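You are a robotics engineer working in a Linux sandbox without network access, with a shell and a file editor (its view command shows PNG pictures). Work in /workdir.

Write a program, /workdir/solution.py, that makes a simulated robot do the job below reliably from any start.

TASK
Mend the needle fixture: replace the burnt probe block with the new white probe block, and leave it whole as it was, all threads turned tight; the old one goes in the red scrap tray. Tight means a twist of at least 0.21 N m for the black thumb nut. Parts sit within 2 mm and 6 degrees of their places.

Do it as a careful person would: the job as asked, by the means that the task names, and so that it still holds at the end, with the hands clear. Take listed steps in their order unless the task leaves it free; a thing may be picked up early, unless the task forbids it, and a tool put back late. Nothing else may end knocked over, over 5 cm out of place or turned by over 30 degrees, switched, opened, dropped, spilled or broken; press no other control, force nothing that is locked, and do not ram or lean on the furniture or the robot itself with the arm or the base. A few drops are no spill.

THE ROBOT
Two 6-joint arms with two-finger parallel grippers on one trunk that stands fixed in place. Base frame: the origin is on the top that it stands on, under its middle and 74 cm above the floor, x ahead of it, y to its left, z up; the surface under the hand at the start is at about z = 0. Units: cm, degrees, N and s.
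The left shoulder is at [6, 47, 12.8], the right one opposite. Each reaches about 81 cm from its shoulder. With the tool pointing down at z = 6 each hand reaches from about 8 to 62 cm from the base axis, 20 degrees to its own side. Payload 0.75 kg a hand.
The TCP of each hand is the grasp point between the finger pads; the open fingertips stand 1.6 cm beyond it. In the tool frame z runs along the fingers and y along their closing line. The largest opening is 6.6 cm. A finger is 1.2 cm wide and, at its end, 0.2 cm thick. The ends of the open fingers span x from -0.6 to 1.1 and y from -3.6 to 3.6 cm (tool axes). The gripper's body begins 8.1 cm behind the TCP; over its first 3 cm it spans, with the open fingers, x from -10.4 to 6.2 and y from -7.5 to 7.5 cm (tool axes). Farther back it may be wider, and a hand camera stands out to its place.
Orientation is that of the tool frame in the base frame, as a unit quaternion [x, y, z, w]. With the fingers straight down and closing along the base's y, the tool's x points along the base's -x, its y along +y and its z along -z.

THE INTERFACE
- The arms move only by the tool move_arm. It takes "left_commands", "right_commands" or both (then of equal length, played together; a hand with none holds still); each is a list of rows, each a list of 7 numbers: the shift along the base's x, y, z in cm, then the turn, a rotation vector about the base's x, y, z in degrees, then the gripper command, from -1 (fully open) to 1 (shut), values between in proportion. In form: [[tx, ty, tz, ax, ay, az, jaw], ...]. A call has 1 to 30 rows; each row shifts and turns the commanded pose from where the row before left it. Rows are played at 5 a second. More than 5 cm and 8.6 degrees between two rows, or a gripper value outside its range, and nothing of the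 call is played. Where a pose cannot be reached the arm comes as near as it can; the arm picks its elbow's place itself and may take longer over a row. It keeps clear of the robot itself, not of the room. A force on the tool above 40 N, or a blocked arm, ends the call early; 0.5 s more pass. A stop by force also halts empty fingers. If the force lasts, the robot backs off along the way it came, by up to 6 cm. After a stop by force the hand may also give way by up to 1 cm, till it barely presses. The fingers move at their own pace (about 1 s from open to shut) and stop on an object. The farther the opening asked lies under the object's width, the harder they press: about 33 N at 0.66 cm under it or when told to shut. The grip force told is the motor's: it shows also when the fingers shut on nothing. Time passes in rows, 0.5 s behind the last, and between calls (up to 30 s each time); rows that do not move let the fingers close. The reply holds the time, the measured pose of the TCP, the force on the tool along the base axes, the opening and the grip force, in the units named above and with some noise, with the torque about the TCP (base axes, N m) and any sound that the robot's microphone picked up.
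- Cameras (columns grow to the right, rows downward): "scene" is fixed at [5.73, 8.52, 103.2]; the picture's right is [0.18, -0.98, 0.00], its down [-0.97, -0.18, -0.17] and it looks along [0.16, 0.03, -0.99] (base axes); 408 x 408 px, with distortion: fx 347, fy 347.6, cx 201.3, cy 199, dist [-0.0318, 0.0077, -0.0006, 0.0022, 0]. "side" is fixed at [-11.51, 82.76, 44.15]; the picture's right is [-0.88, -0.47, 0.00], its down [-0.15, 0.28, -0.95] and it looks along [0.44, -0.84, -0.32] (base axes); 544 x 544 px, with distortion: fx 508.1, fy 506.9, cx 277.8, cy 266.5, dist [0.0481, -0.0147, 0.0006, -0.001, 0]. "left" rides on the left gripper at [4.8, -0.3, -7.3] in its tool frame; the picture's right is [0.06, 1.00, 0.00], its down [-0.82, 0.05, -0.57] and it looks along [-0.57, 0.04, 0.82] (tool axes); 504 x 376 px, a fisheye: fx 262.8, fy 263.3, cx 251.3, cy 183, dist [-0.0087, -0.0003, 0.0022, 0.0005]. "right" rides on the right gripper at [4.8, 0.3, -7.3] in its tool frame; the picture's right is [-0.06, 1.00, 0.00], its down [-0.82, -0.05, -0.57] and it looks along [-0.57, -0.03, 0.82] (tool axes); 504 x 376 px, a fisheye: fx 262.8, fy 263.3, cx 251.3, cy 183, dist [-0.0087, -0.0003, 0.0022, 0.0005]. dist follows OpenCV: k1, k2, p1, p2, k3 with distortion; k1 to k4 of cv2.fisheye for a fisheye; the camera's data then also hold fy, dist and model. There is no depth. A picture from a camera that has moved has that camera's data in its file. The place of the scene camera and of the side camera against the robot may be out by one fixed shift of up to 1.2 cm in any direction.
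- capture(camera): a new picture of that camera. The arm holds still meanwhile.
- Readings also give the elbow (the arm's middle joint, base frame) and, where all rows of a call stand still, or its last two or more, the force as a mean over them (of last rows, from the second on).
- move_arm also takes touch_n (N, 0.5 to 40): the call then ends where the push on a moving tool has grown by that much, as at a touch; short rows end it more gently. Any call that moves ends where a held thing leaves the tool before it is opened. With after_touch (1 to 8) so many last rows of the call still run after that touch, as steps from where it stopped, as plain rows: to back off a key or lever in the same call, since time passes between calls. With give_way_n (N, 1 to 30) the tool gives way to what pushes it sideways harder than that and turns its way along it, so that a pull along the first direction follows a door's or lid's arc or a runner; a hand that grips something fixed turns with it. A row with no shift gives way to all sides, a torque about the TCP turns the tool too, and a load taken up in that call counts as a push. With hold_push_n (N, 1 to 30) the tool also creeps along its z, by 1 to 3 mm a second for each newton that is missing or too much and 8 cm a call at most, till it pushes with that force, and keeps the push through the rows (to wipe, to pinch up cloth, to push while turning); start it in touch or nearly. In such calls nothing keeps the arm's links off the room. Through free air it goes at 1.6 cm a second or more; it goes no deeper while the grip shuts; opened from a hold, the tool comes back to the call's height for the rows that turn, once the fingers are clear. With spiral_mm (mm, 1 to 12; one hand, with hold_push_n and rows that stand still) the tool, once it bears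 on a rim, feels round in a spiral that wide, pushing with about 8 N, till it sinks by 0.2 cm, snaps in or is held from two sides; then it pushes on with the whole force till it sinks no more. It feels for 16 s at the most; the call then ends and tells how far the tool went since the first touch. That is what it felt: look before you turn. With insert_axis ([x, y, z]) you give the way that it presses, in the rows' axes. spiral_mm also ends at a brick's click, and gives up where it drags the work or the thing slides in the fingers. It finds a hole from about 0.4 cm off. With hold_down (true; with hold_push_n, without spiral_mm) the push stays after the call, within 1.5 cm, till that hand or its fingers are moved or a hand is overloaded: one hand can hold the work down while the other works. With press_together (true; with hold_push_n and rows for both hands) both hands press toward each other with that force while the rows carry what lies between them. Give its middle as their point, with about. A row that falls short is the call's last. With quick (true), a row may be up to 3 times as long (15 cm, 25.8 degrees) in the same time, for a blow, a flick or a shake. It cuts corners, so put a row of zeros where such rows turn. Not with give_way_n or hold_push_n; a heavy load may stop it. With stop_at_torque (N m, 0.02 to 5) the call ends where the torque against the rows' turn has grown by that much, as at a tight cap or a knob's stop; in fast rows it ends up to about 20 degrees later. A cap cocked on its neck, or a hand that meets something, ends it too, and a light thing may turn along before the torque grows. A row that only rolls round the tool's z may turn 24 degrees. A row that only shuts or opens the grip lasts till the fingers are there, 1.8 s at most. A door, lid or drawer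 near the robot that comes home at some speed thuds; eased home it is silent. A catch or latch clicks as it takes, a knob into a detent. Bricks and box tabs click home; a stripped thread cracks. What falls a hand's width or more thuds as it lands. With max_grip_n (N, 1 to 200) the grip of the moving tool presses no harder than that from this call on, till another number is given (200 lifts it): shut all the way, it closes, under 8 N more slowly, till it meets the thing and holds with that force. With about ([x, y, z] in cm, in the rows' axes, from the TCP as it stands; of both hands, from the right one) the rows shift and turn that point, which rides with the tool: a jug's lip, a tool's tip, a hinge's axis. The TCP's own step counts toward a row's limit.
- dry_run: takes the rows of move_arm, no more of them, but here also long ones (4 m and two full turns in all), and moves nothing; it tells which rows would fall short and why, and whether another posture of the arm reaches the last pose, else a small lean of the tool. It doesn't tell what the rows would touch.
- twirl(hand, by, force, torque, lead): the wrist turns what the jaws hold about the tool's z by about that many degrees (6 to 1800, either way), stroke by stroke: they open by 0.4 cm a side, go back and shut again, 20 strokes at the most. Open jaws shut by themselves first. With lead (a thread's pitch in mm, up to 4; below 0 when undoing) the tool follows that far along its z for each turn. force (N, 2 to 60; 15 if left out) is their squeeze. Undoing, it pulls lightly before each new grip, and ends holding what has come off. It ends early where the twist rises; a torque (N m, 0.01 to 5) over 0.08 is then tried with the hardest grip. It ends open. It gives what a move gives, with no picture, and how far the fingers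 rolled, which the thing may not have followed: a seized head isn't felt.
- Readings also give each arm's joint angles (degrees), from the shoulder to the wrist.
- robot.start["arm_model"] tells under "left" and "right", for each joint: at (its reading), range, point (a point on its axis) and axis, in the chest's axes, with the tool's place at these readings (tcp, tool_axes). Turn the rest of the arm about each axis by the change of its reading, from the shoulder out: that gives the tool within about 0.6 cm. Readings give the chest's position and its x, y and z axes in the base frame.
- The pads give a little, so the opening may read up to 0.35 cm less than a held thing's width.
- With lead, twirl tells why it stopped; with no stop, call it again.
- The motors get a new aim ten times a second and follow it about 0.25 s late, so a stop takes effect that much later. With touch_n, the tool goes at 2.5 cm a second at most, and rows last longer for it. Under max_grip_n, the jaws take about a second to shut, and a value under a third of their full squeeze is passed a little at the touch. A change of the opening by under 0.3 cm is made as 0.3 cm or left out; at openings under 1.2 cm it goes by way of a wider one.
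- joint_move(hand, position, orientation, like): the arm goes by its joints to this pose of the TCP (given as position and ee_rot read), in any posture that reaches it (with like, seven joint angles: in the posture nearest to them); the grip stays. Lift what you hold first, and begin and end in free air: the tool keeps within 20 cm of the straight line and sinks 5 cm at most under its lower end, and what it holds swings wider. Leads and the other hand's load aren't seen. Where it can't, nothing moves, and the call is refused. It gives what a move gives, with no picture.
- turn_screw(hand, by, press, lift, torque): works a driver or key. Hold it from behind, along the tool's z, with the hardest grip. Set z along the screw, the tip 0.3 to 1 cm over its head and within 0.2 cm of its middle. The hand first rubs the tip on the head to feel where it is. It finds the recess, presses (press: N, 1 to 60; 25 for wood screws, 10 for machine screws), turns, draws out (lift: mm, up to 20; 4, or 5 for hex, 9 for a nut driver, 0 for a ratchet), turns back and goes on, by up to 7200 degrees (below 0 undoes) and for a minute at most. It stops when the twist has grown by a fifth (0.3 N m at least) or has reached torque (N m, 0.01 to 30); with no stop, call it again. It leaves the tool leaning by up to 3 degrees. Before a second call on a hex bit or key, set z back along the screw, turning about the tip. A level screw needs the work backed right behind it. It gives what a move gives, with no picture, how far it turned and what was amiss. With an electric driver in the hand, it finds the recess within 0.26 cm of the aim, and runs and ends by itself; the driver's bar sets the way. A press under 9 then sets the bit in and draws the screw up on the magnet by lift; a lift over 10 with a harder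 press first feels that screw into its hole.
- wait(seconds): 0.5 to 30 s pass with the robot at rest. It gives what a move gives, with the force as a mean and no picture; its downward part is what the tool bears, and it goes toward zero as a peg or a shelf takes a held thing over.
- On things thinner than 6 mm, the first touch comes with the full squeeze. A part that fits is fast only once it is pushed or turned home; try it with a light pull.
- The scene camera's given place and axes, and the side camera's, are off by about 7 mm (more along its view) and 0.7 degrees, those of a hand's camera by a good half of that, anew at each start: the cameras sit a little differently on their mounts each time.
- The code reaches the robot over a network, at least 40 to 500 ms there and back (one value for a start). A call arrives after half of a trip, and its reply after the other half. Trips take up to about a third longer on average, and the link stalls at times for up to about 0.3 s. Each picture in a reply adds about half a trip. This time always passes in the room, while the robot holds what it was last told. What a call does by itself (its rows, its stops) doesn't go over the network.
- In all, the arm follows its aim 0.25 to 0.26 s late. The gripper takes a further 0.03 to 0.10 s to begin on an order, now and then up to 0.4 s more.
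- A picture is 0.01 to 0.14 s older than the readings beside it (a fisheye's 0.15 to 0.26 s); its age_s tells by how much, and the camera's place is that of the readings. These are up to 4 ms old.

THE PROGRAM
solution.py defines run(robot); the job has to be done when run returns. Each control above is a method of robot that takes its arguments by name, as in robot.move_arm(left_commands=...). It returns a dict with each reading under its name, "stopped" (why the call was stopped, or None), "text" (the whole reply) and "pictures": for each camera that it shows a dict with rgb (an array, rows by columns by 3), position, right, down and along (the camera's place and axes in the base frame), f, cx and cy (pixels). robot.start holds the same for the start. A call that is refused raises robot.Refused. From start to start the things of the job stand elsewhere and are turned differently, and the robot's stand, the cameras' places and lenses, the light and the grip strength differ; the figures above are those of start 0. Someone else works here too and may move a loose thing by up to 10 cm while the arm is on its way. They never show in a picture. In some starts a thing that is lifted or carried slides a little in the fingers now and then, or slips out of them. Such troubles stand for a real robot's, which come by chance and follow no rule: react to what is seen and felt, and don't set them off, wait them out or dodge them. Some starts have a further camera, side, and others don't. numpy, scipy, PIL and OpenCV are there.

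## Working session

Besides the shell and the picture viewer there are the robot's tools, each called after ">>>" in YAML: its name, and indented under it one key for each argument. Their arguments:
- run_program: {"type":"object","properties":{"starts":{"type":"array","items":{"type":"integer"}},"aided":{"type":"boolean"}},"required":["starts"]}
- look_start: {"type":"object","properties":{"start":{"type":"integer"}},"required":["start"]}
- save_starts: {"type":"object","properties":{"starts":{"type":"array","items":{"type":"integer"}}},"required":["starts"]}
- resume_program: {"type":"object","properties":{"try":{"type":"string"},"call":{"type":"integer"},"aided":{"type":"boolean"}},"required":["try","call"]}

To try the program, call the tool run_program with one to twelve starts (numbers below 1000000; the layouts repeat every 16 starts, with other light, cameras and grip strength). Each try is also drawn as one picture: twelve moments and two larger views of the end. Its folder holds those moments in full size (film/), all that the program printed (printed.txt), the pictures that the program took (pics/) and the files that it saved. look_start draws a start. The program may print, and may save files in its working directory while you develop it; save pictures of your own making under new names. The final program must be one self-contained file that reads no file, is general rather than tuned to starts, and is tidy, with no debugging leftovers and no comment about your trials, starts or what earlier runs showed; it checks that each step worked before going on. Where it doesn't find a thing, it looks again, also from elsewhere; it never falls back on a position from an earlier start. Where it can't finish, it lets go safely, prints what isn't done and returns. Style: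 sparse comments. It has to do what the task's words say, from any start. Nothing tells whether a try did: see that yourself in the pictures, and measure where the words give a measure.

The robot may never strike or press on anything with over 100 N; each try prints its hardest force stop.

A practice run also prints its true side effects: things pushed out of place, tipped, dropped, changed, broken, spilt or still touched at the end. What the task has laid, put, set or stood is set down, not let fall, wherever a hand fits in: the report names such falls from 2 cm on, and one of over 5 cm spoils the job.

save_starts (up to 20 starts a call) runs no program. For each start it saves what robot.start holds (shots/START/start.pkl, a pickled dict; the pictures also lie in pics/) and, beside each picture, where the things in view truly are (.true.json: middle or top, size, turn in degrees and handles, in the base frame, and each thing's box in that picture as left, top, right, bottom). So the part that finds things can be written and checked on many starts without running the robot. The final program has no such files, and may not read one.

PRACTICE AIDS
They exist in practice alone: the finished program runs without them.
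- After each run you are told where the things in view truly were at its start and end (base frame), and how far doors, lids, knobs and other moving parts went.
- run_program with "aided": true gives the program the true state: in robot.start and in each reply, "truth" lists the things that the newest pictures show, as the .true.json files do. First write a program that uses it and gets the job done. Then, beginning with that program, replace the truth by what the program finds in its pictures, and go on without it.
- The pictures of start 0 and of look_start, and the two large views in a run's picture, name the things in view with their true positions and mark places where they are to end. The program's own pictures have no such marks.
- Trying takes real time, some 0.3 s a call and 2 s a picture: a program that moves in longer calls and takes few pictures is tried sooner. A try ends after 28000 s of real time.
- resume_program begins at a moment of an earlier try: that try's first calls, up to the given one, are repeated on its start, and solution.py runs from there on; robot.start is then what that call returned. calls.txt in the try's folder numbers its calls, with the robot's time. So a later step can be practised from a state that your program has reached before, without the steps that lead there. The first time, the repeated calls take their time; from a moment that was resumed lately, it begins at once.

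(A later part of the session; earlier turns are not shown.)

```bash
cd /workdir/runs/002_start2; ls . pics; grep -v "^{" printed.txt | cut -c1-220 | grep -v "^left_\|^right_\|^chest" | head -80; head -20 calls.txt | cut -c1-200
```

```text
.:
calls.txt
film
film.png
log.pkl
pics
printed.txt
solution.py

pics:
000_left.json
000_left.png
000_right.json
000_right.png
000_scene.json
000_scene.png
000_side.json
000_side.png
004_right.json
004_right.png
006_right.json
006_right.png
008_right.json
008_right.png
010_right.json
010_right.png
012_right.json
012_right.png
015_right.json
015_right.png
017_right.json
017_right.png
019_right.json
019_right.png
022_right.json
022_right.png
024_right.json
024_right.png
055_side.json
055_side.png
056_scene.json
056_scene.png
059_right.json
059_right.png
062_right.json
062_right.png
064_left.json
064_left.png
066_left.json
066_left.png
069_left.json
069_left.png
071_left.json
071_left.png
073_left.json
073_left.png
076_left.json
076_left.png
078_left.json
078_left.png
['Refused', 'start']
<class 'list'> {'name': 'needle fixture', 'centre': [31.6, 3.8, 3.5], 'size': [22.0, 11.1, 7.0], 'yaw': -90.0, 'tilt': 0, 'foot_top_z': [0.0, 7.0]}
left t 2.4 cmd [25. 35. 25.] err [ 0.2  -0.3   0.25] [-0.7  1.   0.2] F [2.4, -0.6, 2.1] [-0.05, -0.12, 0.0] w 6.6 None []
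time_s: 2.4
left joints allow a turn about the tool's z of: [160.0, -180.0]
right t 5.4 cmd [31.3 -2.  22. ] err [-0.06 -0.34 -0.02] [ 0.   1.1 -0.5] F [-4.3, -8.7, -4.0] [0.09, -0.1, -0.02] w 6.6 None []
taken ['stopped', 'text', 'taken', 'truth', 'pictures']
right t 6.6 cmd [31.3  3.8 17. ] err [ 0.06 -2.85  2.2 ] [-0.  1.  0.] F [-2.1, -5.5, -1.8] [0.09, -0.09, -0.01] w 6.6 None []
right t 7.8 cmd [31.3  3.8 13. ] err [-0.02 -2.7   0.01] [-1.9  2.1 -0.2] F [4.8, 9.3, 1.3] [-0.04, 0.05, -0.02] w 6.6 None []
right t 8.7 cmd [31.3  3.8 10.5] err [-0.11 -2.84  0.08] [-2.   2.2 -0.2] F [4.4, 8.9, 0.6] [-0.06, 0.04, 0.01] w 6.6 None []
right t 10.2 cmd [31.3 -5.  10.5] err [-0.25 -2.7   0.81] [-1.5  2.1 -0.2] F [3.3, 5.7, 0.0] [-0.08, 0.04, 0.01] w 6.6 None []
right t 12.1 cmd [31.3 -5.  10.5] err [-0.25 -2.84  0.84] [-1.5  2.1 -0.2] F [2.4, 3.3, -1.1] [0.1, -0.07, 0.01] w 4.99 None []
right t 14.0 cmd [31.3 -5.  10.5] err [-0.25 -2.85  0.87] [-1.5  2.1 -0.2] F [3.1, 3.3, -0.1] [0.0, 0.03, -0.01] w 3.29 None []
right t 15.8 cmd [31.3 -5.  10.5] err [-0.28 -2.89  0.9 ] [-1.5  1.9 -0.2] F [1.9, 2.8, -0.7] [0.02, 0.01, 0.01] w 1.71 None []
right t 17.7 cmd [31.3 -5.  10.5] err [-0.28 -2.9   0.93] [-1.5  1.9 -0.2] F [2.0, 3.8, -0.9] [0.03, 0.01, -0.01] w 0.0 None []
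right t 20.1 cmd [31.3 -5.  10.5] err [-0.28 -2.94  0.96] [-1.5  1.9 -0.2] F [2.3, 4.4, 0.1] [-0.04, 0.06, 0.03] w 6.6 None []
right t 21.0 cmd [31.4 -5.  10.5] err [-0.34 -2.97  0.97] [-1.4  2.  -0.2] F [1.2, 1.9, -1.6] [0.02, 0.01, -0.01] w 6.6 None []
right t 21.9 cmd [31.5 -5.  10.5] err [-0.43 -2.97  1.  ] [-1.4  2.  -0.2] F [0.4, -0.3, -2.4] [0.08, -0.02, 0.0] w 6.6 None []
right t 22.7 cmd [31.6 -5.  10.5] err [-0.4  -3.03  1.01] [-1.4  1.9 -0.2] F [1.7, -0.6, -0.8] [0.0, 0.01, -0.03] w 6.6 None []
right t 23.5 cmd [31.7 -5.  10.5] err [-0.46 -3.06  1.05] [-1.3  1.9 -0.2] F [-1.9, -1.7, -1.1] [0.07, -0.02, -0.02] w 6.6 None []
right t 24.3 cmd [31.8 -5.  10.5] err [-0.54 -3.04  1.08] [-1.3  1.9 -0.2] F [-0.6, -1.3, -1.3] [0.07, -0.02, 0.03] w 6.6 None []
right t 25.1 cmd [31.9 -5.  10.5] err [-0.55 -3.04  1.16] [-1.3  1.9 -0.2] F [-1.8, -1.5, -1.8] [0.08, -0.04, 0.0] w 6.6 None []
right t 26.0 cmd [31.8 -5.  10.5] err [-0.42 -3.04  1.18] [-1.1  1.8 -0.2] F [-0.2, -0.1, -1.6] [0.03, 0.02, 0.0] w 6.6 None []
right t 26.8 cmd [31.7 -5.  10.5] err [-0.32 -3.03  1.21] [-1.2  1.9 -0.2] F [0.5, 0.3, -0.6] [0.01, 0.0, -0.01] w 6.6 None []
right t 27.6 cmd [31.6 -5.  10.5] err [-0.23 -3.02  1.21] [-1.2  1.9 -0.2] F [1.2, 2.1, -0.7] [-0.04, 0.04, 0.01] w 6.6 None []
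right t 28.4 cmd [31.5 -5.  10.5] err [-0.16 -3.01  1.22] [-1.2  1.9 -0.2] F [3.0, 3.2, 0.8] [-0.01, 0.01, -0.01] w 6.6 None []
right t 29.2 cmd [31.4 -5.  10.5] err [-0.09 -3.    1.22] [-1.2  1.9 -0.2] F [1.4, 2.1, -0.3] [0.01, 0.0, 0.03] w 6.6 None []
right t 30.0 cmd [31.3 -5.  10.5] err [-0.09 -2.96  1.23] [-1.2  1.9 -0.2] F [2.4, 3.2, -0.3] [0.01, 0.01, 0.03] w 6.6 None []
right t 30.9 cmd [31.2 -5.  10.5] err [-0.04 -2.97  1.22] [-1.2  1.9 -0.2] F [3.0, 4.3, 0.2] [0.0, 0.06, 0.03] w 6.6 None []
right t 31.6 cmd [31.1 -5.  10.5] err [-0.02 -3.    1.12] [-1.4  1.9  0. ] F [2.4, 4.8, 0.6] [-0.1, 0.06, 0.0] w 6.6 None []
right t 32.4 cmd [31.1 -5.  10.6] err [-0.03 -3.01  1.02] [-1.4  1.9  0. ] F [3.6, 5.4, 1.3] [-0.09, 0.09, 0.0] w 6.6 None []
right t 33.2 cmd [31.1 -5.  10.7] err [-0.12 -3.04  0.88] [-1.5  2.   0. ] F [3.3, 5.0, 0.9] [-0.03, 0.03, -0.01] w 6.6 None []
right t 34.0 cmd [31.1 -5.  10.8] err [-0.13 -3.05  0.79] [-1.5  2.   0. ] F [2.2, 3.5, -0.4] [0.06, -0.06, 0.0] w 6.6 None []
right t 34.8 cmd [31.1 -5.  10.9] err [-0.19 -3.1   0.72] [-1.6  2.1  0. ] F [1.2, 1.3, -1.0] [0.12, -0.03, 0.0] w 6.6 None []
right t 35.8 cmd [31.1 -5.  11. ] err [-0.2  -3.16  0.7 ] [-1.8  2.3  0. ] F [-0.4, 0.7, -1.3] [0.06, -0.05, 0.02] w 6.6 None []
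right t 36.6 cmd [31.1 -5.  11.1] err [-0.21 -3.14  0.63] [-1.7  2.2  0. ] F [1.3, 0.3, -1.2] [-0.02, -0.03, -0.02] w 6.6 None []
right t 37.5 cmd [31.1 -5.  11. ] err [-0.21 -3.12  0.75] [-1.5  2.2  0. ] F [2.2, 2.7, -2.0] [-0.13, 0.07, 0.0] w 6.6 None []
right t 38.3 cmd [31.1 -5.  10.9] err [-0.2  -3.07  0.84] [-1.5  2.1  0. ] F [2.1, 3.4, 0.7] [-0.17, 0.11, 0.03] w 6.6 None []
right t 39.1 cmd [31.1 -5.  10.8] err [-0.17 -2.99  0.93] [-1.3  1.9 -0.2] F [2.5, 4.5, 0.2] [-0.13, 0.0, 0.02] w 6.6 None []
right t 39.9 cmd [31.1 -5.  10.7] err [-0.19 -3.02  0.98] [-1.3  1.9 -0.2] F [3.9, 5.0, 1.0] [-0.11, 0.03, -0.03] w 6.6 None []
right t 40.7 cmd [31.1 -5.  10.6] err [-0.16 -3.    1.04] [-1.2  1.9 -0.2] F [2.8, 5.0, 0.2] [-0.12, 0.02, 0.03] w 6.6 None []
right t 41.5 cmd [31.1 -5.  10.5] err [-0.16 -3.    1.14] [-1.1  1.9 -0.2] F [2.2, 1.7, -0.2] [-0.1, 0.04, 0.01] w 6.6 None []
right t 43.8 cmd [ 24.2 -23.4  12. ] err [-0.03 -2.84  1.94] [-0.4  1.5  0. ] F [3.1, 2.8, 0.0] [0.01, 0.0, 0.0] w 6.6 None []
right t 45.8 cmd [ 24.2 -23.4   7. ] err [-0.1  -2.82  2.97] [-0.2  1.2 -0.5] F [1.0, 1.1, 1.7] [-0.07, 0.1, 0.0] w 6.6 None []
right t 48.9 cmd [ 24.2 -23.4   7. ] err [-0.22 -2.97  2.3 ] [0.3 1.  0.6] F [2.2, 2.6, 0.6] [-0.07, 0.08, -0.01] w 6.6 None []
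left t 51.9 cmd [31.3  3.8 17. ] err [0.03 0.48 0.45] [0.2 1.5 0.5] F [-3.4, 5.5, -2.4] [-0.04, 0.0, 0.02] w 6.6 None []
left t 53.0 cmd [31.3  3.8 11. ] err [-0.1   0.19  0.86] [-0.3  1.1  0.2] F [0.4, -0.3, 2.0] [0.06, 0.04, 0.03] w 6.6 None []
left t 54.8 cmd [31.3  3.8 11. ] err [-0.15  0.22  0.67] [-0.3  1.1  0.2] F [0.2, -0.4, 1.6] [0.11, 0.0, -0.01] w 4.99 None []
left t 56.5 cmd [31.3  3.8 11. ] err [-0.14  0.23  0.59] [-0.3  1.1  0.2] F [0.2, 0.7, 0.7] [0.03, -0.03, -0.02] w 3.29 None []
left t 58.2 cmd [31.3  3.8 11. ] err [-0.15  0.24  0.55] [-0.3  1.1  0.2] F [-0.7, 1.1, -0.3] [-0.02, -0.07, 0.01] w 1.71 None []
left t 60.0 cmd [31.3  3.8 11. ] err [-0.17  0.22  0.52] [-0.2  1.3  0.2] F [-1.3, 1.8, 0.8] [-0.02, -0.03, -0.03] w 0.0 None []
left t 62.4 cmd [31.3  3.8 11. ] err [-0.17  0.24  0.34] [-0.1  1.2  0.2] F [1.1, -1.5, 0.7] [0.07, 0.07, 0.0] w 6.6 None []
time_s: 64.2
1 2.4 s move_arm
2 5.4 s move_arm
3 5.5 s capture
4 6.6 s move_arm
5 6.7 s capture
6 7.8 s move_arm
7 7.8 s capture
8 8.7 s move_arm
9 8.8 s capture
10 10.2 s move_arm
11 10.4 s capture
12 12.1 s move_arm
13 12.2 s capture
14 14.0 s move_arm
15 14.1 s capture
16 15.8 s move_arm
17 15.9 s capture
18 17.7 s move_arm
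19 17.8 s capture
20 20.1 s move_arm
```

View /workdir/runs/002_start2/film.png

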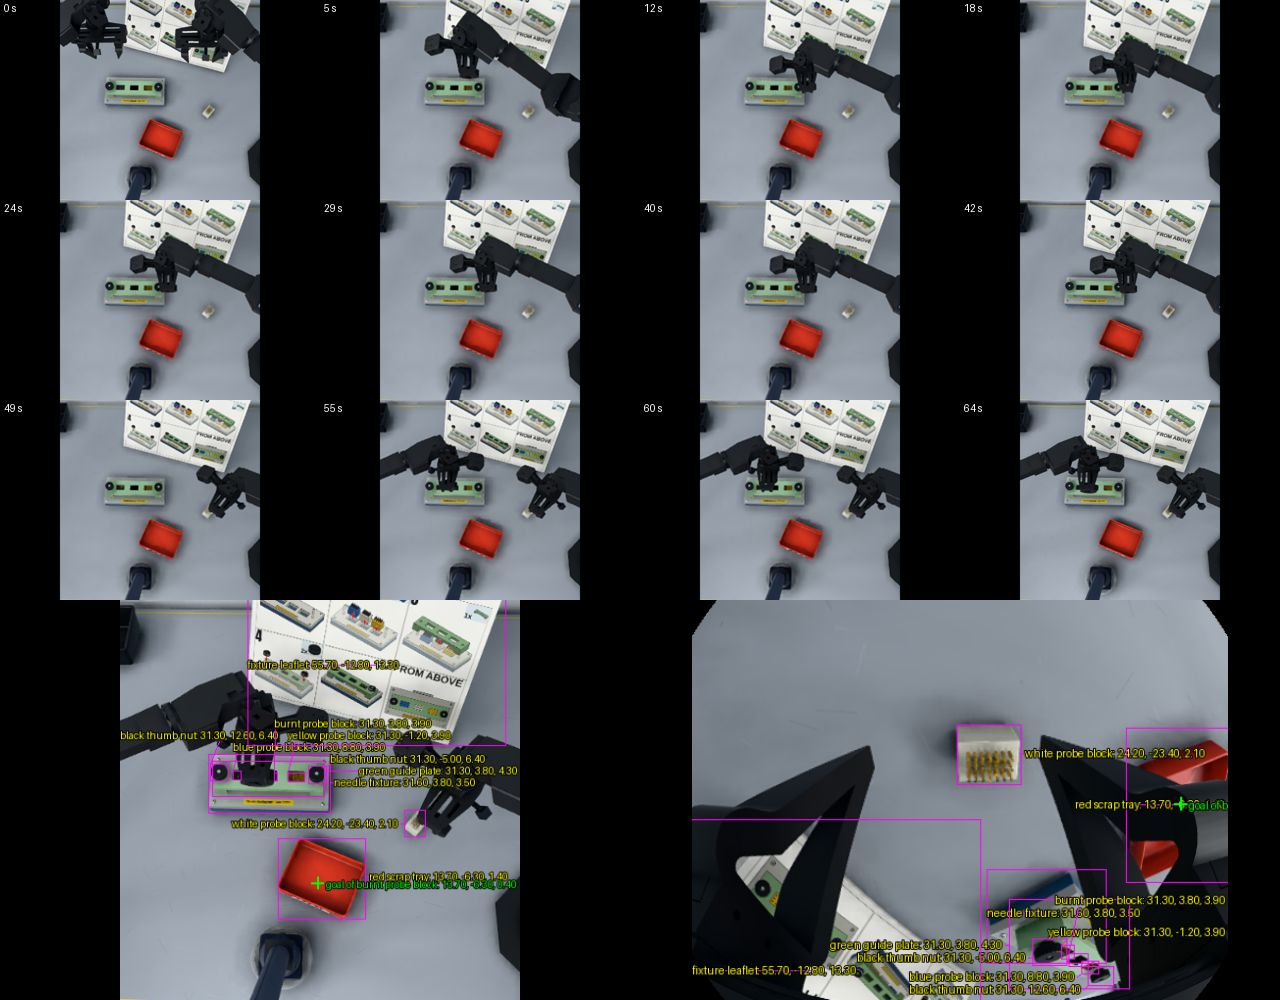

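```bash
cd /workdir/runs/002_start2; python3 -c "
import pickle
L=pickle.load(open('log.pkl','rb'))
for i in (1,2,4,6,10):
    n,k,o=L[i]; print(i,n,{a:(len(b),b[0]) for a,b in k.items()}); print(o['text']); print([k for k in o])
import cv2,numpy as np
ims=[o['pictures'][k['camera']]['rgb'][...,::-1] for n,k,o in L if n=='capture' and k['camera'] in('left','right')]
print(len(ims))
up=lambda i:cv2.resize(i,None,fx=1.5,fy=1.5,interpolation=cv2.INTER_CUBIC)
g=np.vstack([np.hstack([up(ims[i]) for i in r]) for r in ((0,1),(3,4),(8,11))]); cv2.imwrite('/workdir/tmp/a.png',g)
"
```

```text
1 move_arm {'left_commands': (9, [-0.9911111111111113, 2.7444444444444445, -0.01888888888888908, -0.08034356418499804, -0.023280859285406866, -4.987198025729052, -1.0])}
time_s: 2.4
left_position: [25.2, 34.7, 25.25]
left_ee_rot: [0.381, 0.925, -0.009, -0.006]
left_contact_force: [2.4, -0.6, 2.1]
left_ft_torque: [-0.05, -0.12, 0.0]
left_width: 6.6
left_gripper_force: 0.0
left_joint angles: [31.7, -24.2, 0.0, 109.2, 1.1, 95.6, -13.1]
left_elbow: [0.1, 50.58, 42.6]
right_position: [31.21, -16.73, 28.24]
right_ee_rot: [-0.001, 1.0, -0.003, -0.004]
right_contact_force: [0.2, 0.2, 0.6]
right_ft_torque: [0.01, -0.03, -0.03]
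right_width: 6.6
right_gripper_force: 0.0
right_joint angles: [50.1, 8.4, 0.0, 68.9, 0.2, 103.3, 50.0]
right_elbow: [12.59, -39.11, 41.58]
left joints allow a turn about the tool's z of: [160.0, -180.0]
chest position: [-0.0, -0.0, 12.78]
chest axes: [[1.0, 0.0, 0.0], [0.0, 1.0, 0.0], [0.0, 0.0, 1.0]]
['stopped', 'text', 'time_s', 'left_position', 'left_ee_rot', 'left_contact_force', 'left_ft_torque', 'left_width', 'left_gripper_force', 'left_joint angles', 'left_elbow', 'right_position', 'right_ee_rot', 'right_contact_force', 'right_ft_torque', 'right_width', 'right_gripper_force', 'right_joint angles', 'right_elbow', "left joints allow a turn about the tool's z of", 'chest position', 'chest axes', 'truth', 'pictures']
2 move_arm {'right_commands': (12, [0.005000000000000189, 1.2300000000000002, -0.5208333333333334, 0.044987397745443226, 0.0, 7.490401724616297, -1.0])}
time_s: 5.4
left_position: [25.14, 34.81, 25.23]
left_ee_rot: [0.381, 0.925, -0.009, -0.007]
left_contact_force: [1.7, -2.4, 1.3]
left_ft_torque: [-0.02, -0.08, 0.02]
left_width: 6.6
left_gripper_force: 0.0
left_joint angles: [31.5, -24.4, 0.0, 109.4, 1.1, 95.7, -13.3]
left_elbow: [0.1, 50.58, 42.6]
right_position: [31.24, -2.34, 21.98]
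right_ee_rot: [-0.704, 0.71, 0.007, -0.007]
right_contact_force: [-4.3, -8.7, -4.0]
right_ft_torque: [0.09, -0.1, -0.02]
right_width: 6.6
right_gripper_force: 0.1
right_joint angles: [60.2, 36.9, 0.0, 36.1, 0.9, 107.5, -29.1]
right_elbow: [17.31, -27.2, 33.19]
right joints allow a turn about the tool's z of: [200.0, -140.0]
chest position: [-0.0, -0.0, 12.78]
chest axes: [[1.0, 0.0, 0.0], [0.0, 1.0, 0.0], [0.0, 0.0, 1.0]]
['stopped', 'text', 'time_s', 'left_position', 'left_ee_rot', 'left_contact_force', 'left_ft_torque', 'left_width', 'left_gripper_force', 'left_joint angles', 'left_elbow', 'right_position', 'right_ee_rot', 'right_contact_force', 'right_ft_torque', 'right_width', 'right_gripper_force', 'right_joint angles', 'right_elbow', "right joints allow a turn about the tool's z of", 'chest position', 'chest axes', 'truth', 'pictures']
4 move_arm {'right_commands': (3, [0.0, 1.9333333333333333, -1.6666666666666667, 0.0, 0.0, 0.0, -1.0])}
time_s: 6.6
left_position: [25.12, 34.83, 25.22]
left_ee_rot: [0.381, 0.925, -0.009, -0.007]
left_contact_force: [2.5, -2.2, 1.4]
left_ft_torque: [-0.02, -0.06, 0.03]
left_width: 6.6
left_gripper_force: 0.0
left_joint angles: [31.5, -24.4, 0.0, 109.5, 1.1, 95.7, -13.3]
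left_elbow: [0.0, 50.61, 42.62]
right_position: [31.36, 0.95, 19.2]
right_ee_rot: [0.707, -0.707, -0.006, 0.006]
right_contact_force: [-2.1, -5.5, -1.8]
right_ft_torque: [0.09, -0.09, -0.01]
right_width: 6.6
right_gripper_force: 0.1
right_joint angles: [61.8, 49.3, 0.0, 18.6, 1.0, 112.7, -27.8]
right_elbow: [18.59, -23.51, 27.9]
right hand out of reach, approached as far as the arm can: row 2 (row 2: the arm is stretched; short by 0.9 cm and 0.0 degrees)
right joints allow a turn about the tool's z of: [200.0, -140.0]
chest position: [-0.0, -0.0, 12.78]
chest axes: [[1.0, 0.0, 0.0], [0.0, 1.0, 0.0], [0.0, 0.0, 1.0]]
['stopped', 'text', 'time_s', 'left_position', 'left_ee_rot', 'left_contact_force', 'left_ft_torque', 'left_width', 'left_gripper_force', 'left_joint angles', 'left_elbow', 'right_position', 'right_ee_rot', 'right_contact_force', 'right_ft_torque', 'right_width', 'right_gripper_force', 'right_joint angles', 'right_elbow', 'right hand out of reach, approached as far as the arm can', "right joints allow a turn about the tool's z of", 'chest position', 'chest axes', 'truth', 'pictures']
6 move_arm {'right_commands': (2, [0.0, 0.0, -2.0, 0.0, 0.0, 0.0, -1.0])}
time_s: 7.8
left_position: [25.11, 34.84, 25.21]
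left_ee_rot: [0.381, 0.925, -0.009, -0.007]
left_contact_force: [1.8, -1.6, 1.0]
left_ft_torque: [-0.02, -0.05, 0.05]
left_width: 6.6
left_gripper_force: 0.1
left_joint angles: [31.5, -24.4, 0.0, 109.5, 1.1, 95.7, -13.3]
left_elbow: [0.01, 50.69, 42.6]
right_position: [31.28, 1.1, 13.01]
right_ee_rot: [-0.706, 0.708, 0.001, -0.025]
right_contact_force: [4.8, 9.3, 1.3]
right_ft_torque: [-0.04, 0.05, -0.02]
right_width: 6.6
right_gripper_force: 0.1
right_joint angles: [61.9, 45.1, 0.0, 38.7, 1.0, 98.9, -27.8]
right_elbow: [18.0, -24.5, 29.68]
right joints allow a turn about the tool's z of: [200.0, -140.0]
chest position: [-0.0, -0.0, 12.78]
chest axes: [[1.0, 0.0, 0.0], [0.0, 1.0, 0.0], [0.0, 0.0, 1.0]]
['stopped', 'text', 'time_s', 'left_position', 'left_ee_rot', 'left_contact_force', 'left_ft_torque', 'left_width', 'left_gripper_force', 'left_joint angles', 'left_elbow', 'right_position', 'right_ee_rot', 'right_contact_force', 'right_ft_torque', 'right_width', 'right_gripper_force', 'right_joint angles', 'right_elbow', "right joints allow a turn about the tool's z of", 'chest position', 'chest axes', 'truth', 'pictures']
10 move_arm {'right_commands': (3, [0.0, -2.9333333333333336, 0.0, 0.0, 0.0, 0.0, -1.0])}
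time_s: 10.2
left_position: [25.06, 34.86, 25.19]
left_ee_rot: [0.381, 0.925, -0.009, -0.007]
left_contact_force: [2.6, -1.4, 0.1]
left_ft_torque: [0.0, -0.07, 0.01]
left_width: 6.6
left_gripper_force: 0.1
left_joint angles: [31.5, -24.5, 0.0, 109.5, 1.2, 95.7, -13.3]
left_elbow: [0.01, 50.69, 42.6]
right_position: [31.05, -7.7, 11.31]
right_ee_rot: [-0.706, 0.708, 0.004, -0.022]
right_contact_force: [3.3, 5.7, 0.0]
right_ft_torque: [-0.08, 0.04, 0.01]
right_width: 6.6
right_gripper_force: 0.0
right_joint angles: [57.1, 25.0, 0.0, 76.9, 1.0, 80.4, -33.0]
right_elbow: [15.8, -31.82, 37.5]
right joints allow a turn about the tool's z of: [200.0, -140.0]
chest position: [-0.0, -0.0, 12.78]
chest axes: [[1.0, 0.0, 0.0], [0.0, 1.0, 0.0], [0.0, 0.0, 1.0]]
['stopped', 'text', 'time_s', 'left_position', 'left_ee_rot', 'left_contact_force', 'left_ft_torque', 'left_width', 'left_gripper_force', 'left_joint angles', 'left_elbow', 'right_position', 'right_ee_rot', 'right_contact_force', 'right_ft_torque', 'right_width', 'right_gripper_force', 'right_joint angles', 'right_elbow', "right joints allow a turn about the tool's z of", 'chest position', 'chest axes', 'truth', 'pictures']
19
```

View /workdir/tmp/a.png

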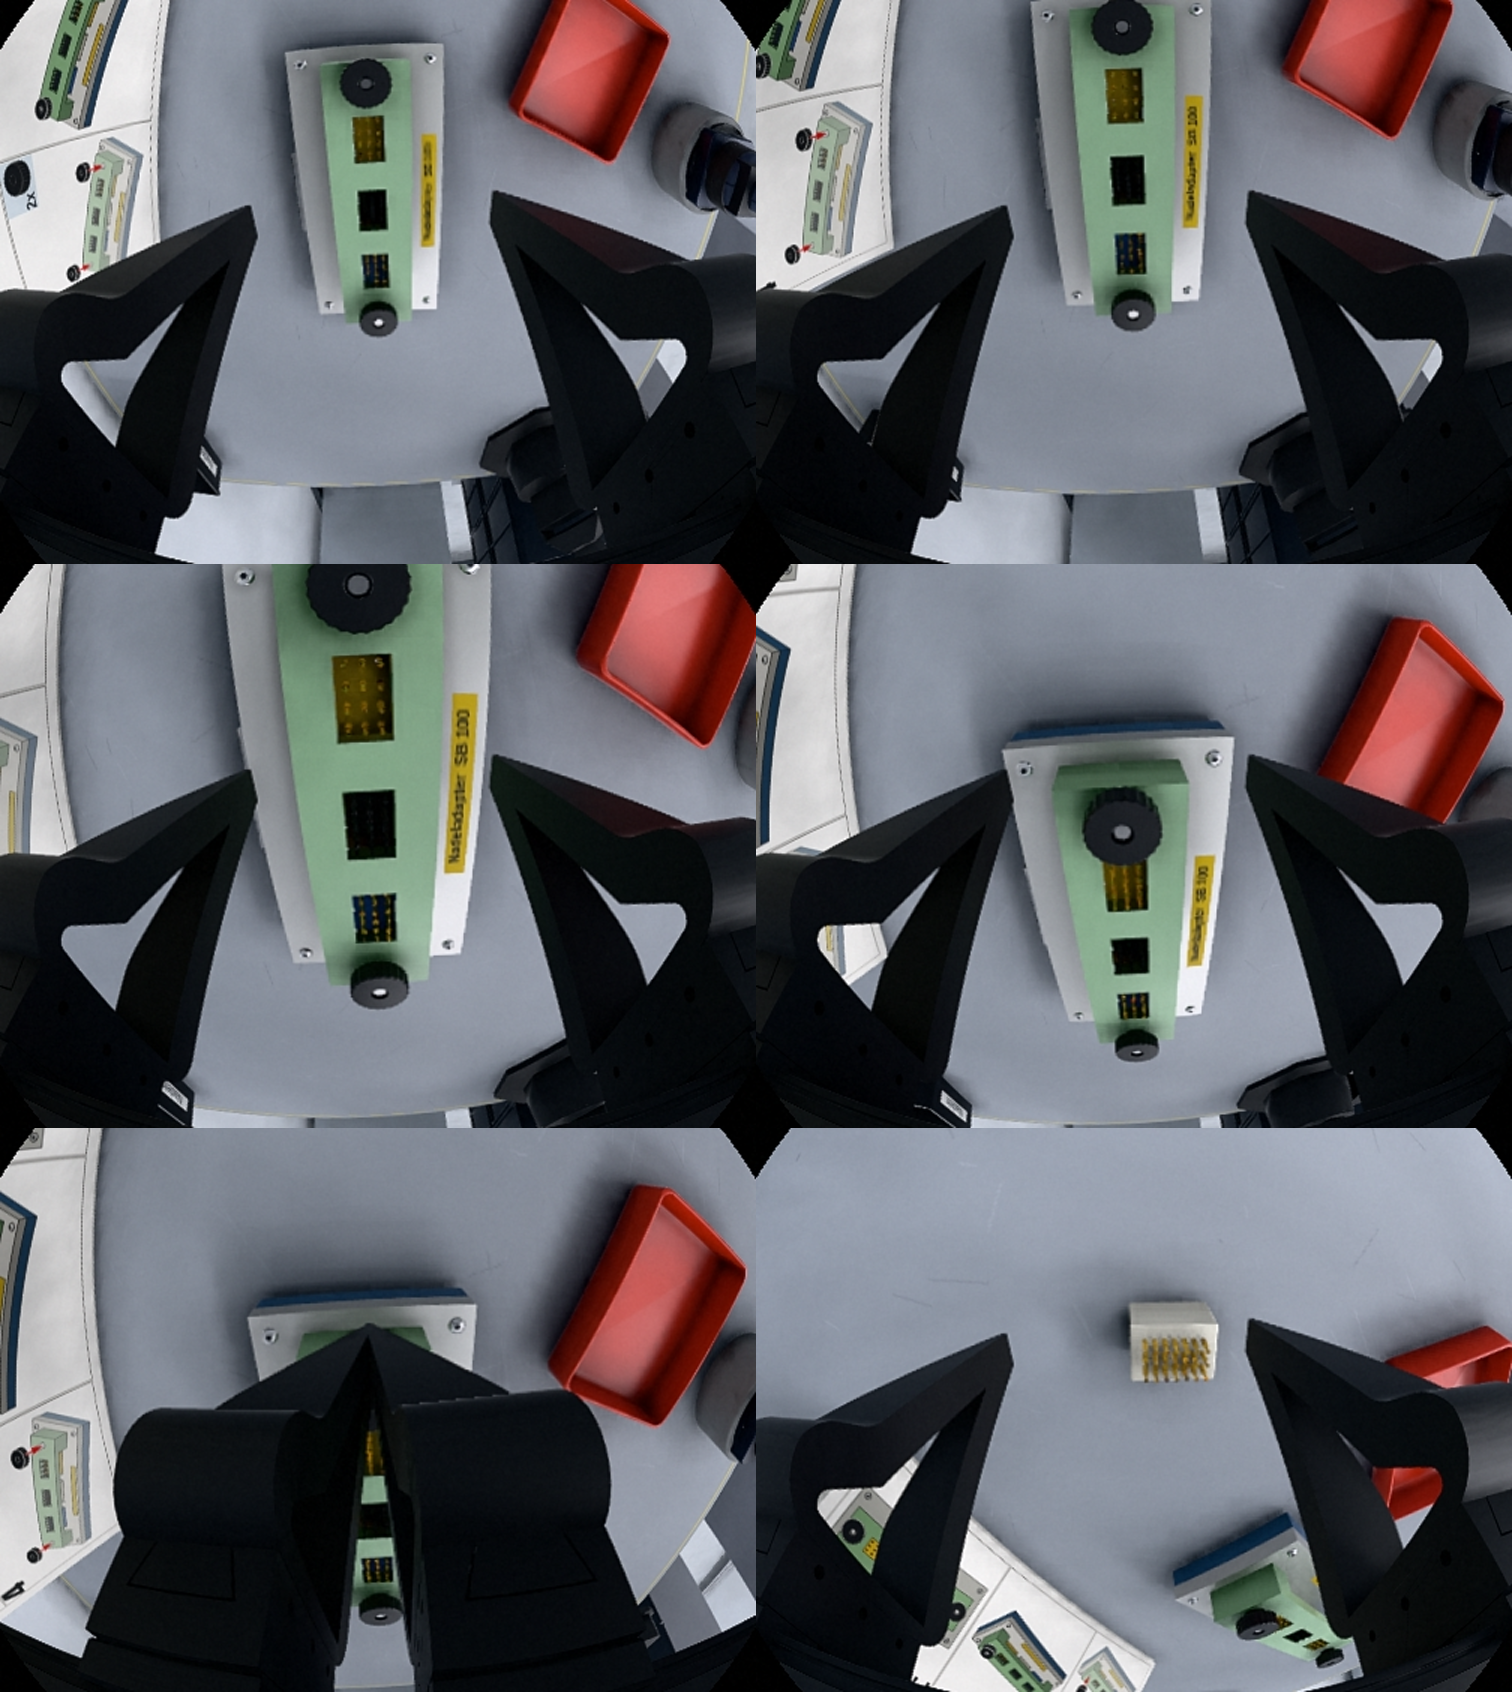

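```bash
cd /workdir; python3 -c "
import pickle,cv2,numpy as np,json
L=pickle.load(open('runs/002_start2/log.pkl','rb'))
caps=[(k['camera'],o['pictures'][k['camera']]) for n,k,o in L if n=='capture']
print([(i,c) for i,(c,p) in enumerate(caps)])
def z(i,x0,y0,x1,y1,f,g=0.7):
    im=caps[i][1]['rgb'][y0:y1,x0:x1,::-1]/255.
    return cv2.resize((im**g*255).astype(np.uint8),None,fx=f,fy=f,interpolation=cv2.INTER_CUBIC)
cv2.imwrite('tmp/a.png',np.hstack([z(4,150,90,340,340,4),z(5,150,90,340,340,4)]))
cv2.imwrite('tmp/b.png',np.hstack([z(6,150,90,340,340,4,.45),z(7,150,90,340,340,4,.45)]))
for s in range(16):
    d=pickle.load(open(f'shots/{s}/start.pkl','rb'))
    from scipy.spatial.transform import Rotation as Rot
    for h in ('left','right'):
        p=d['pictures'][h]; R=Rot.from_quat(d[h+'_ee_rot']).as_matrix()
        if s<6: print(s,h,np.round(R.T@(p['position']-d[h+'_position']),2),np.round(R.T@p['right'],3),np.round(R.T@p['along'],3),p['f'],p['cx'],p['cy'],p['rgb'].shape,p['dist'],d[h+'_width'])
"
```

```text
[(0, 'right'), (1, 'right'), (2, 'right'), (3, 'right'), (4, 'right'), (5, 'right'), (6, 'right'), (7, 'right'), (8, 'right'), (9, 'right'), (10, 'side'), (11, 'scene'), (12, 'right'), (13, 'right'), (14, 'left'), (15, 'left'), (16, 'left'), (17, 'left'), (18, 'left'), (19, 'left'), (20, 'left')]
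0 left [ 4.83 -0.29 -7.21] [ 0.062  0.998 -0.002] [-0.573  0.037  0.819] 262.8 251.3 183.0 (376, 504, 3) [-0.0087 -0.0003  0.0022  0.0005] 6.61
0 right [ 4.76  0.2  -7.28] [-0.059  0.998 -0.001] [-0.573 -0.033  0.819] 262.8 251.3 183.0 (376, 504, 3) [-0.0087 -0.0003  0.0022  0.0005] 6.61
1 left [ 4.7  -0.3  -7.22] [ 0.06   0.998 -0.002] [-0.573  0.036  0.819] 262.8 251.3 183.0 (376, 504, 3) [-0.0087 -0.0003  0.0022  0.0005] 6.59
1 right [ 4.81  0.37 -7.3 ] [-0.061  0.998 -0.001] [-0.574 -0.034  0.818] 262.8 251.3 183.0 (376, 504, 3) [-0.0087 -0.0003  0.0022  0.0005] 6.59
2 left [ 4.84 -0.27 -7.23] [ 0.062  0.998 -0.001] [-0.574  0.036  0.818] 262.8 251.3 183.0 (376, 504, 3) [-0.0087 -0.0003  0.0022  0.0005] 6.6
2 right [ 4.77  0.2  -7.29] [-0.059  0.998  0.002] [-0.574 -0.035  0.818] 262.8 251.3 183.0 (376, 504, 3) [-0.0087 -0.0003  0.0022  0.0005] 6.6
3 left [ 4.83 -0.27 -7.25] [ 0.06   0.998 -0.003] [-0.573  0.037  0.819] 262.8 251.3 183.0 (376, 504, 3) [-0.0087 -0.0003  0.0022  0.0005] 6.6
3 right [ 4.78  0.23 -7.29] [-0.061  0.998 -0.001] [-0.572 -0.034  0.819] 262.8 251.3 183.0 (376, 504, 3) [-0.0087 -0.0003  0.0022  0.0005] 6.6
4 left [ 4.81 -0.23 -7.23] [ 0.059  0.998 -0.001] [-0.575  0.035  0.818] 262.8 251.3 183.0 (376, 504, 3) [-0.0087 -0.0003  0.0022  0.0005] 6.6
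4 right [ 4.86  0.27 -7.3 ] [-0.061  0.998  0.001] [-0.574 -0.036  0.818] 262.8 251.3 183.0 (376, 504, 3) [-0.0087 -0.0003  0.0022  0.0005] 6.6
5 left [ 4.76 -0.35 -7.24] [ 0.06   0.998 -0.   ] [-0.574  0.035  0.818] 262.8 251.3 183.0 (376, 504, 3) [-0.0087 -0.0003  0.0022  0.0005] 6.59
5 right [ 4.66  0.31 -7.28] [-0.059  0.998 -0.   ] [-0.574 -0.034  0.818] 262.8 251.3 183.0 (376, 504, 3) [-0.0087 -0.0003  0.0022  0.0005] 6.59
```

View /workdir/tmp/a.png

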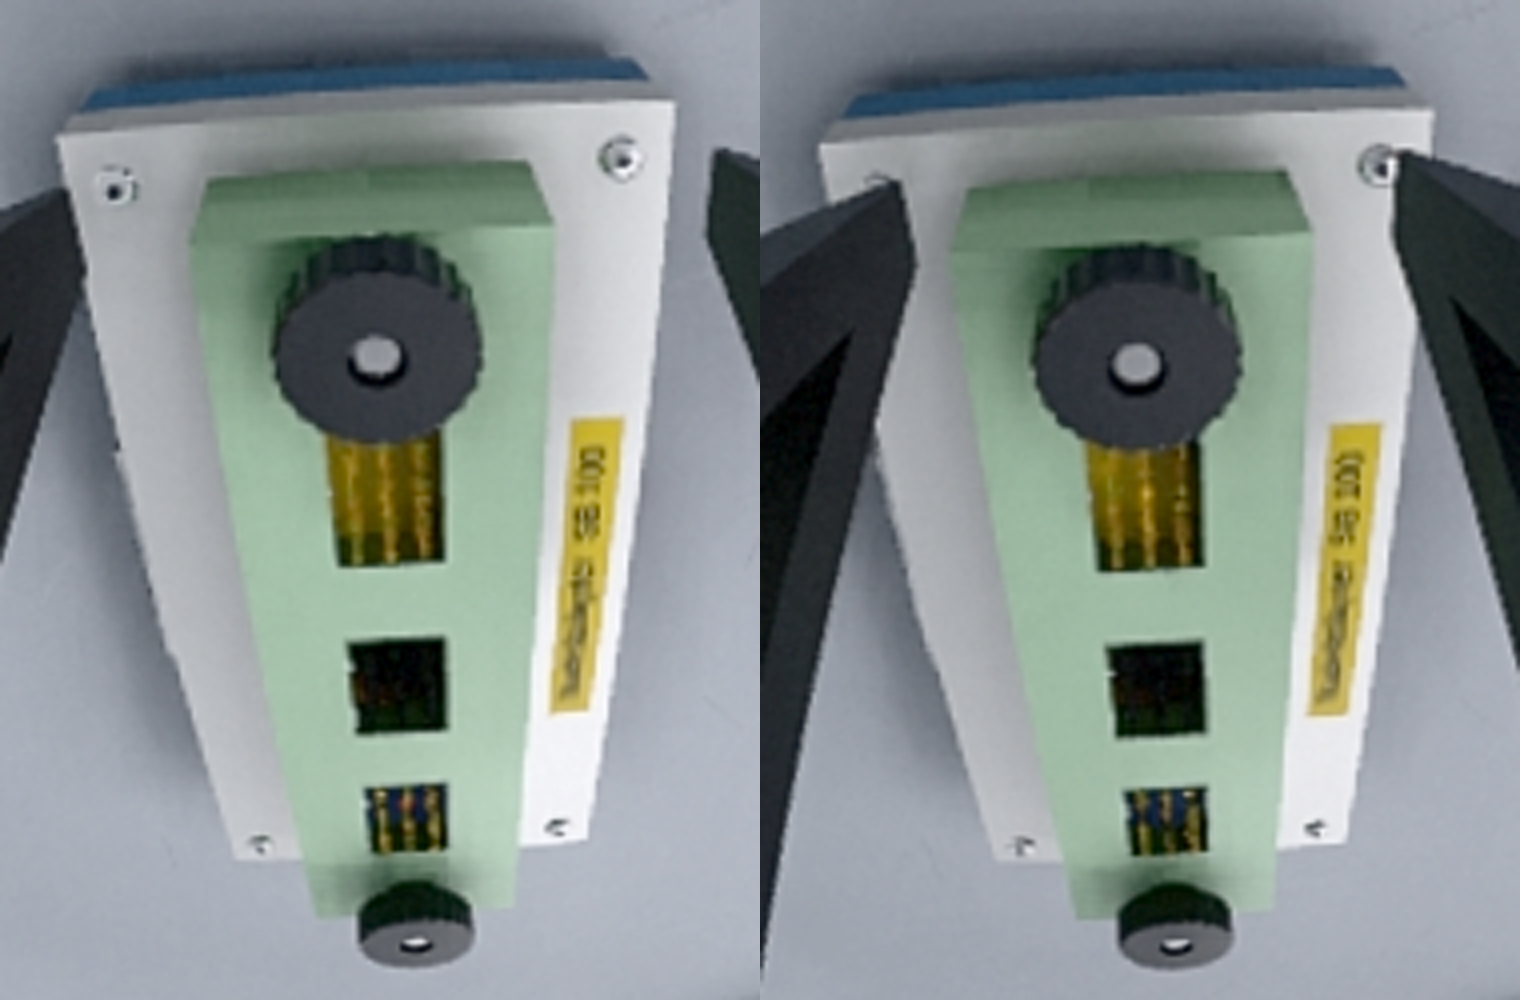

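View /workdir/tmp/b.png

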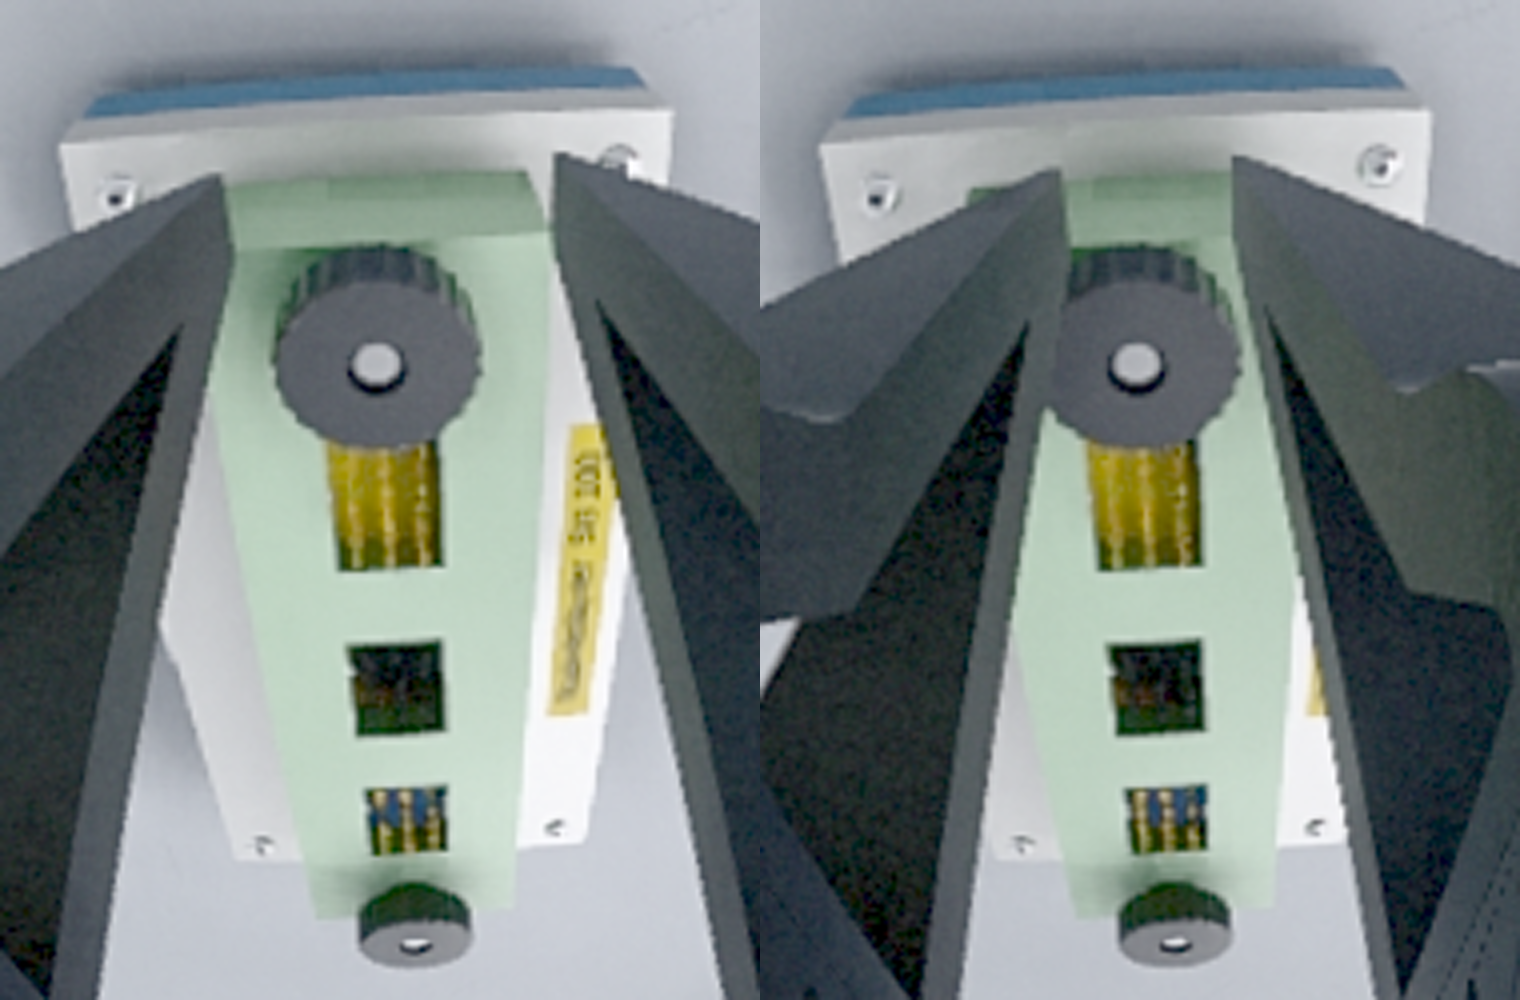

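```bash
cd /workdir; python3 -c "
import pickle,cv2,numpy as np,json
from scipy.spatial.transform import Rotation as Rot
rows=[]
for h in ('left','right'):
  ims=[]
  for s in range(16):
    d=pickle.load(open(f'shots/{s}/start.pkl','rb'))
    im=d['pictures'][h]['rgb'][110:190,140:365,::-1]
    im=cv2.resize(im,None,fx=1.7,fy=1.7,interpolation=cv2.INTER_CUBIC)
    for x in (40,50,60,310,320,330): im[::4,x]=(0,0,255)
    for y in (30,40,50): im[y,::4]=(0,0,255)
    ims.append(im)
  rows+= [np.hstack(ims[i*4:i*4+4]) for i in range(4)]
cv2.imwrite('tmp/a.png',np.vstack(rows))
L=pickle.load(open('runs/002_start2/log.pkl','rb'))
last=None
for n,k,o in L:
    if 'left_position' in o: last=o
    if n=='capture' and k['camera'] in ('left','right'):
        h=k['camera'];p=o['pictures'][h]; d=last; R=Rot.from_quat(d[h+'_ee_rot']).as_matrix()
        print(h,np.round(R.T@(p['position']-d[h+'_position']),2),np.round(R.T@p['right'],3),np.round(R.T@p['along'],3),p['age_s'])
"
```

```text
right [ 4.84  0.27 -7.27] [-0.057  0.998  0.001] [-0.573 -0.034  0.819] 0.164
right [ 4.83  0.28 -7.29] [-0.059  0.998 -0.001] [-0.574 -0.034  0.818] 0.162
right [ 4.83  0.29 -7.23] [-0.059  0.998 -0.   ] [-0.574 -0.034  0.818] 0.19
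right [ 4.87  0.28 -7.29] [-0.058  0.998  0.001] [-0.575 -0.034  0.818] 0.171
right [ 4.96  0.28 -7.27] [-0.058  0.998 -0.   ] [-0.573 -0.033  0.819] 0.179
right [ 4.83  0.28 -7.29] [-0.058  0.998  0.   ] [-0.573 -0.034  0.819] 0.179
right [ 4.84  0.28 -7.29] [-0.058  0.998  0.001] [-0.573 -0.034  0.819] 0.182
right [ 4.82  0.24 -7.29] [-0.058  0.998 -0.002] [-0.573 -0.032  0.819] 0.183
right [ 4.83  0.25 -7.29] [-0.058  0.998 -0.001] [-0.574 -0.032  0.819] 0.186
right [ 4.82  0.26 -7.28] [-0.058  0.998 -0.001] [-0.574 -0.033  0.819] 0.189
right [ 4.84  0.34 -7.23] [-0.057  0.998 -0.   ] [-0.574 -0.033  0.818] 0.192
right [ 4.81  0.25 -7.29] [-0.062  0.998  0.002] [-0.574 -0.037  0.818] 0.18
left [ 4.72 -0.38 -7.24] [ 0.058  0.998 -0.001] [-0.574  0.034  0.818] 0.205
left [ 4.8  -0.36 -7.13] [ 0.061  0.998 -0.002] [-0.576  0.037  0.817] 0.22
left [ 4.78 -0.33 -7.2 ] [ 0.061  0.998 -0.001] [-0.575  0.036  0.817] 0.2
left [ 4.77 -0.35 -7.23] [0.061 0.998 0.   ] [-0.574  0.035  0.818] 0.204
left [ 4.76 -0.35 -7.24] [0.061 0.998 0.001] [-0.574  0.034  0.818] 0.218
left [ 4.8  -0.35 -7.23] [ 0.061  0.998 -0.001] [-0.575  0.036  0.817] 0.198
left [ 4.74 -0.32 -7.21] [ 0.061  0.998 -0.001] [-0.574  0.036  0.818] 0.221
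```

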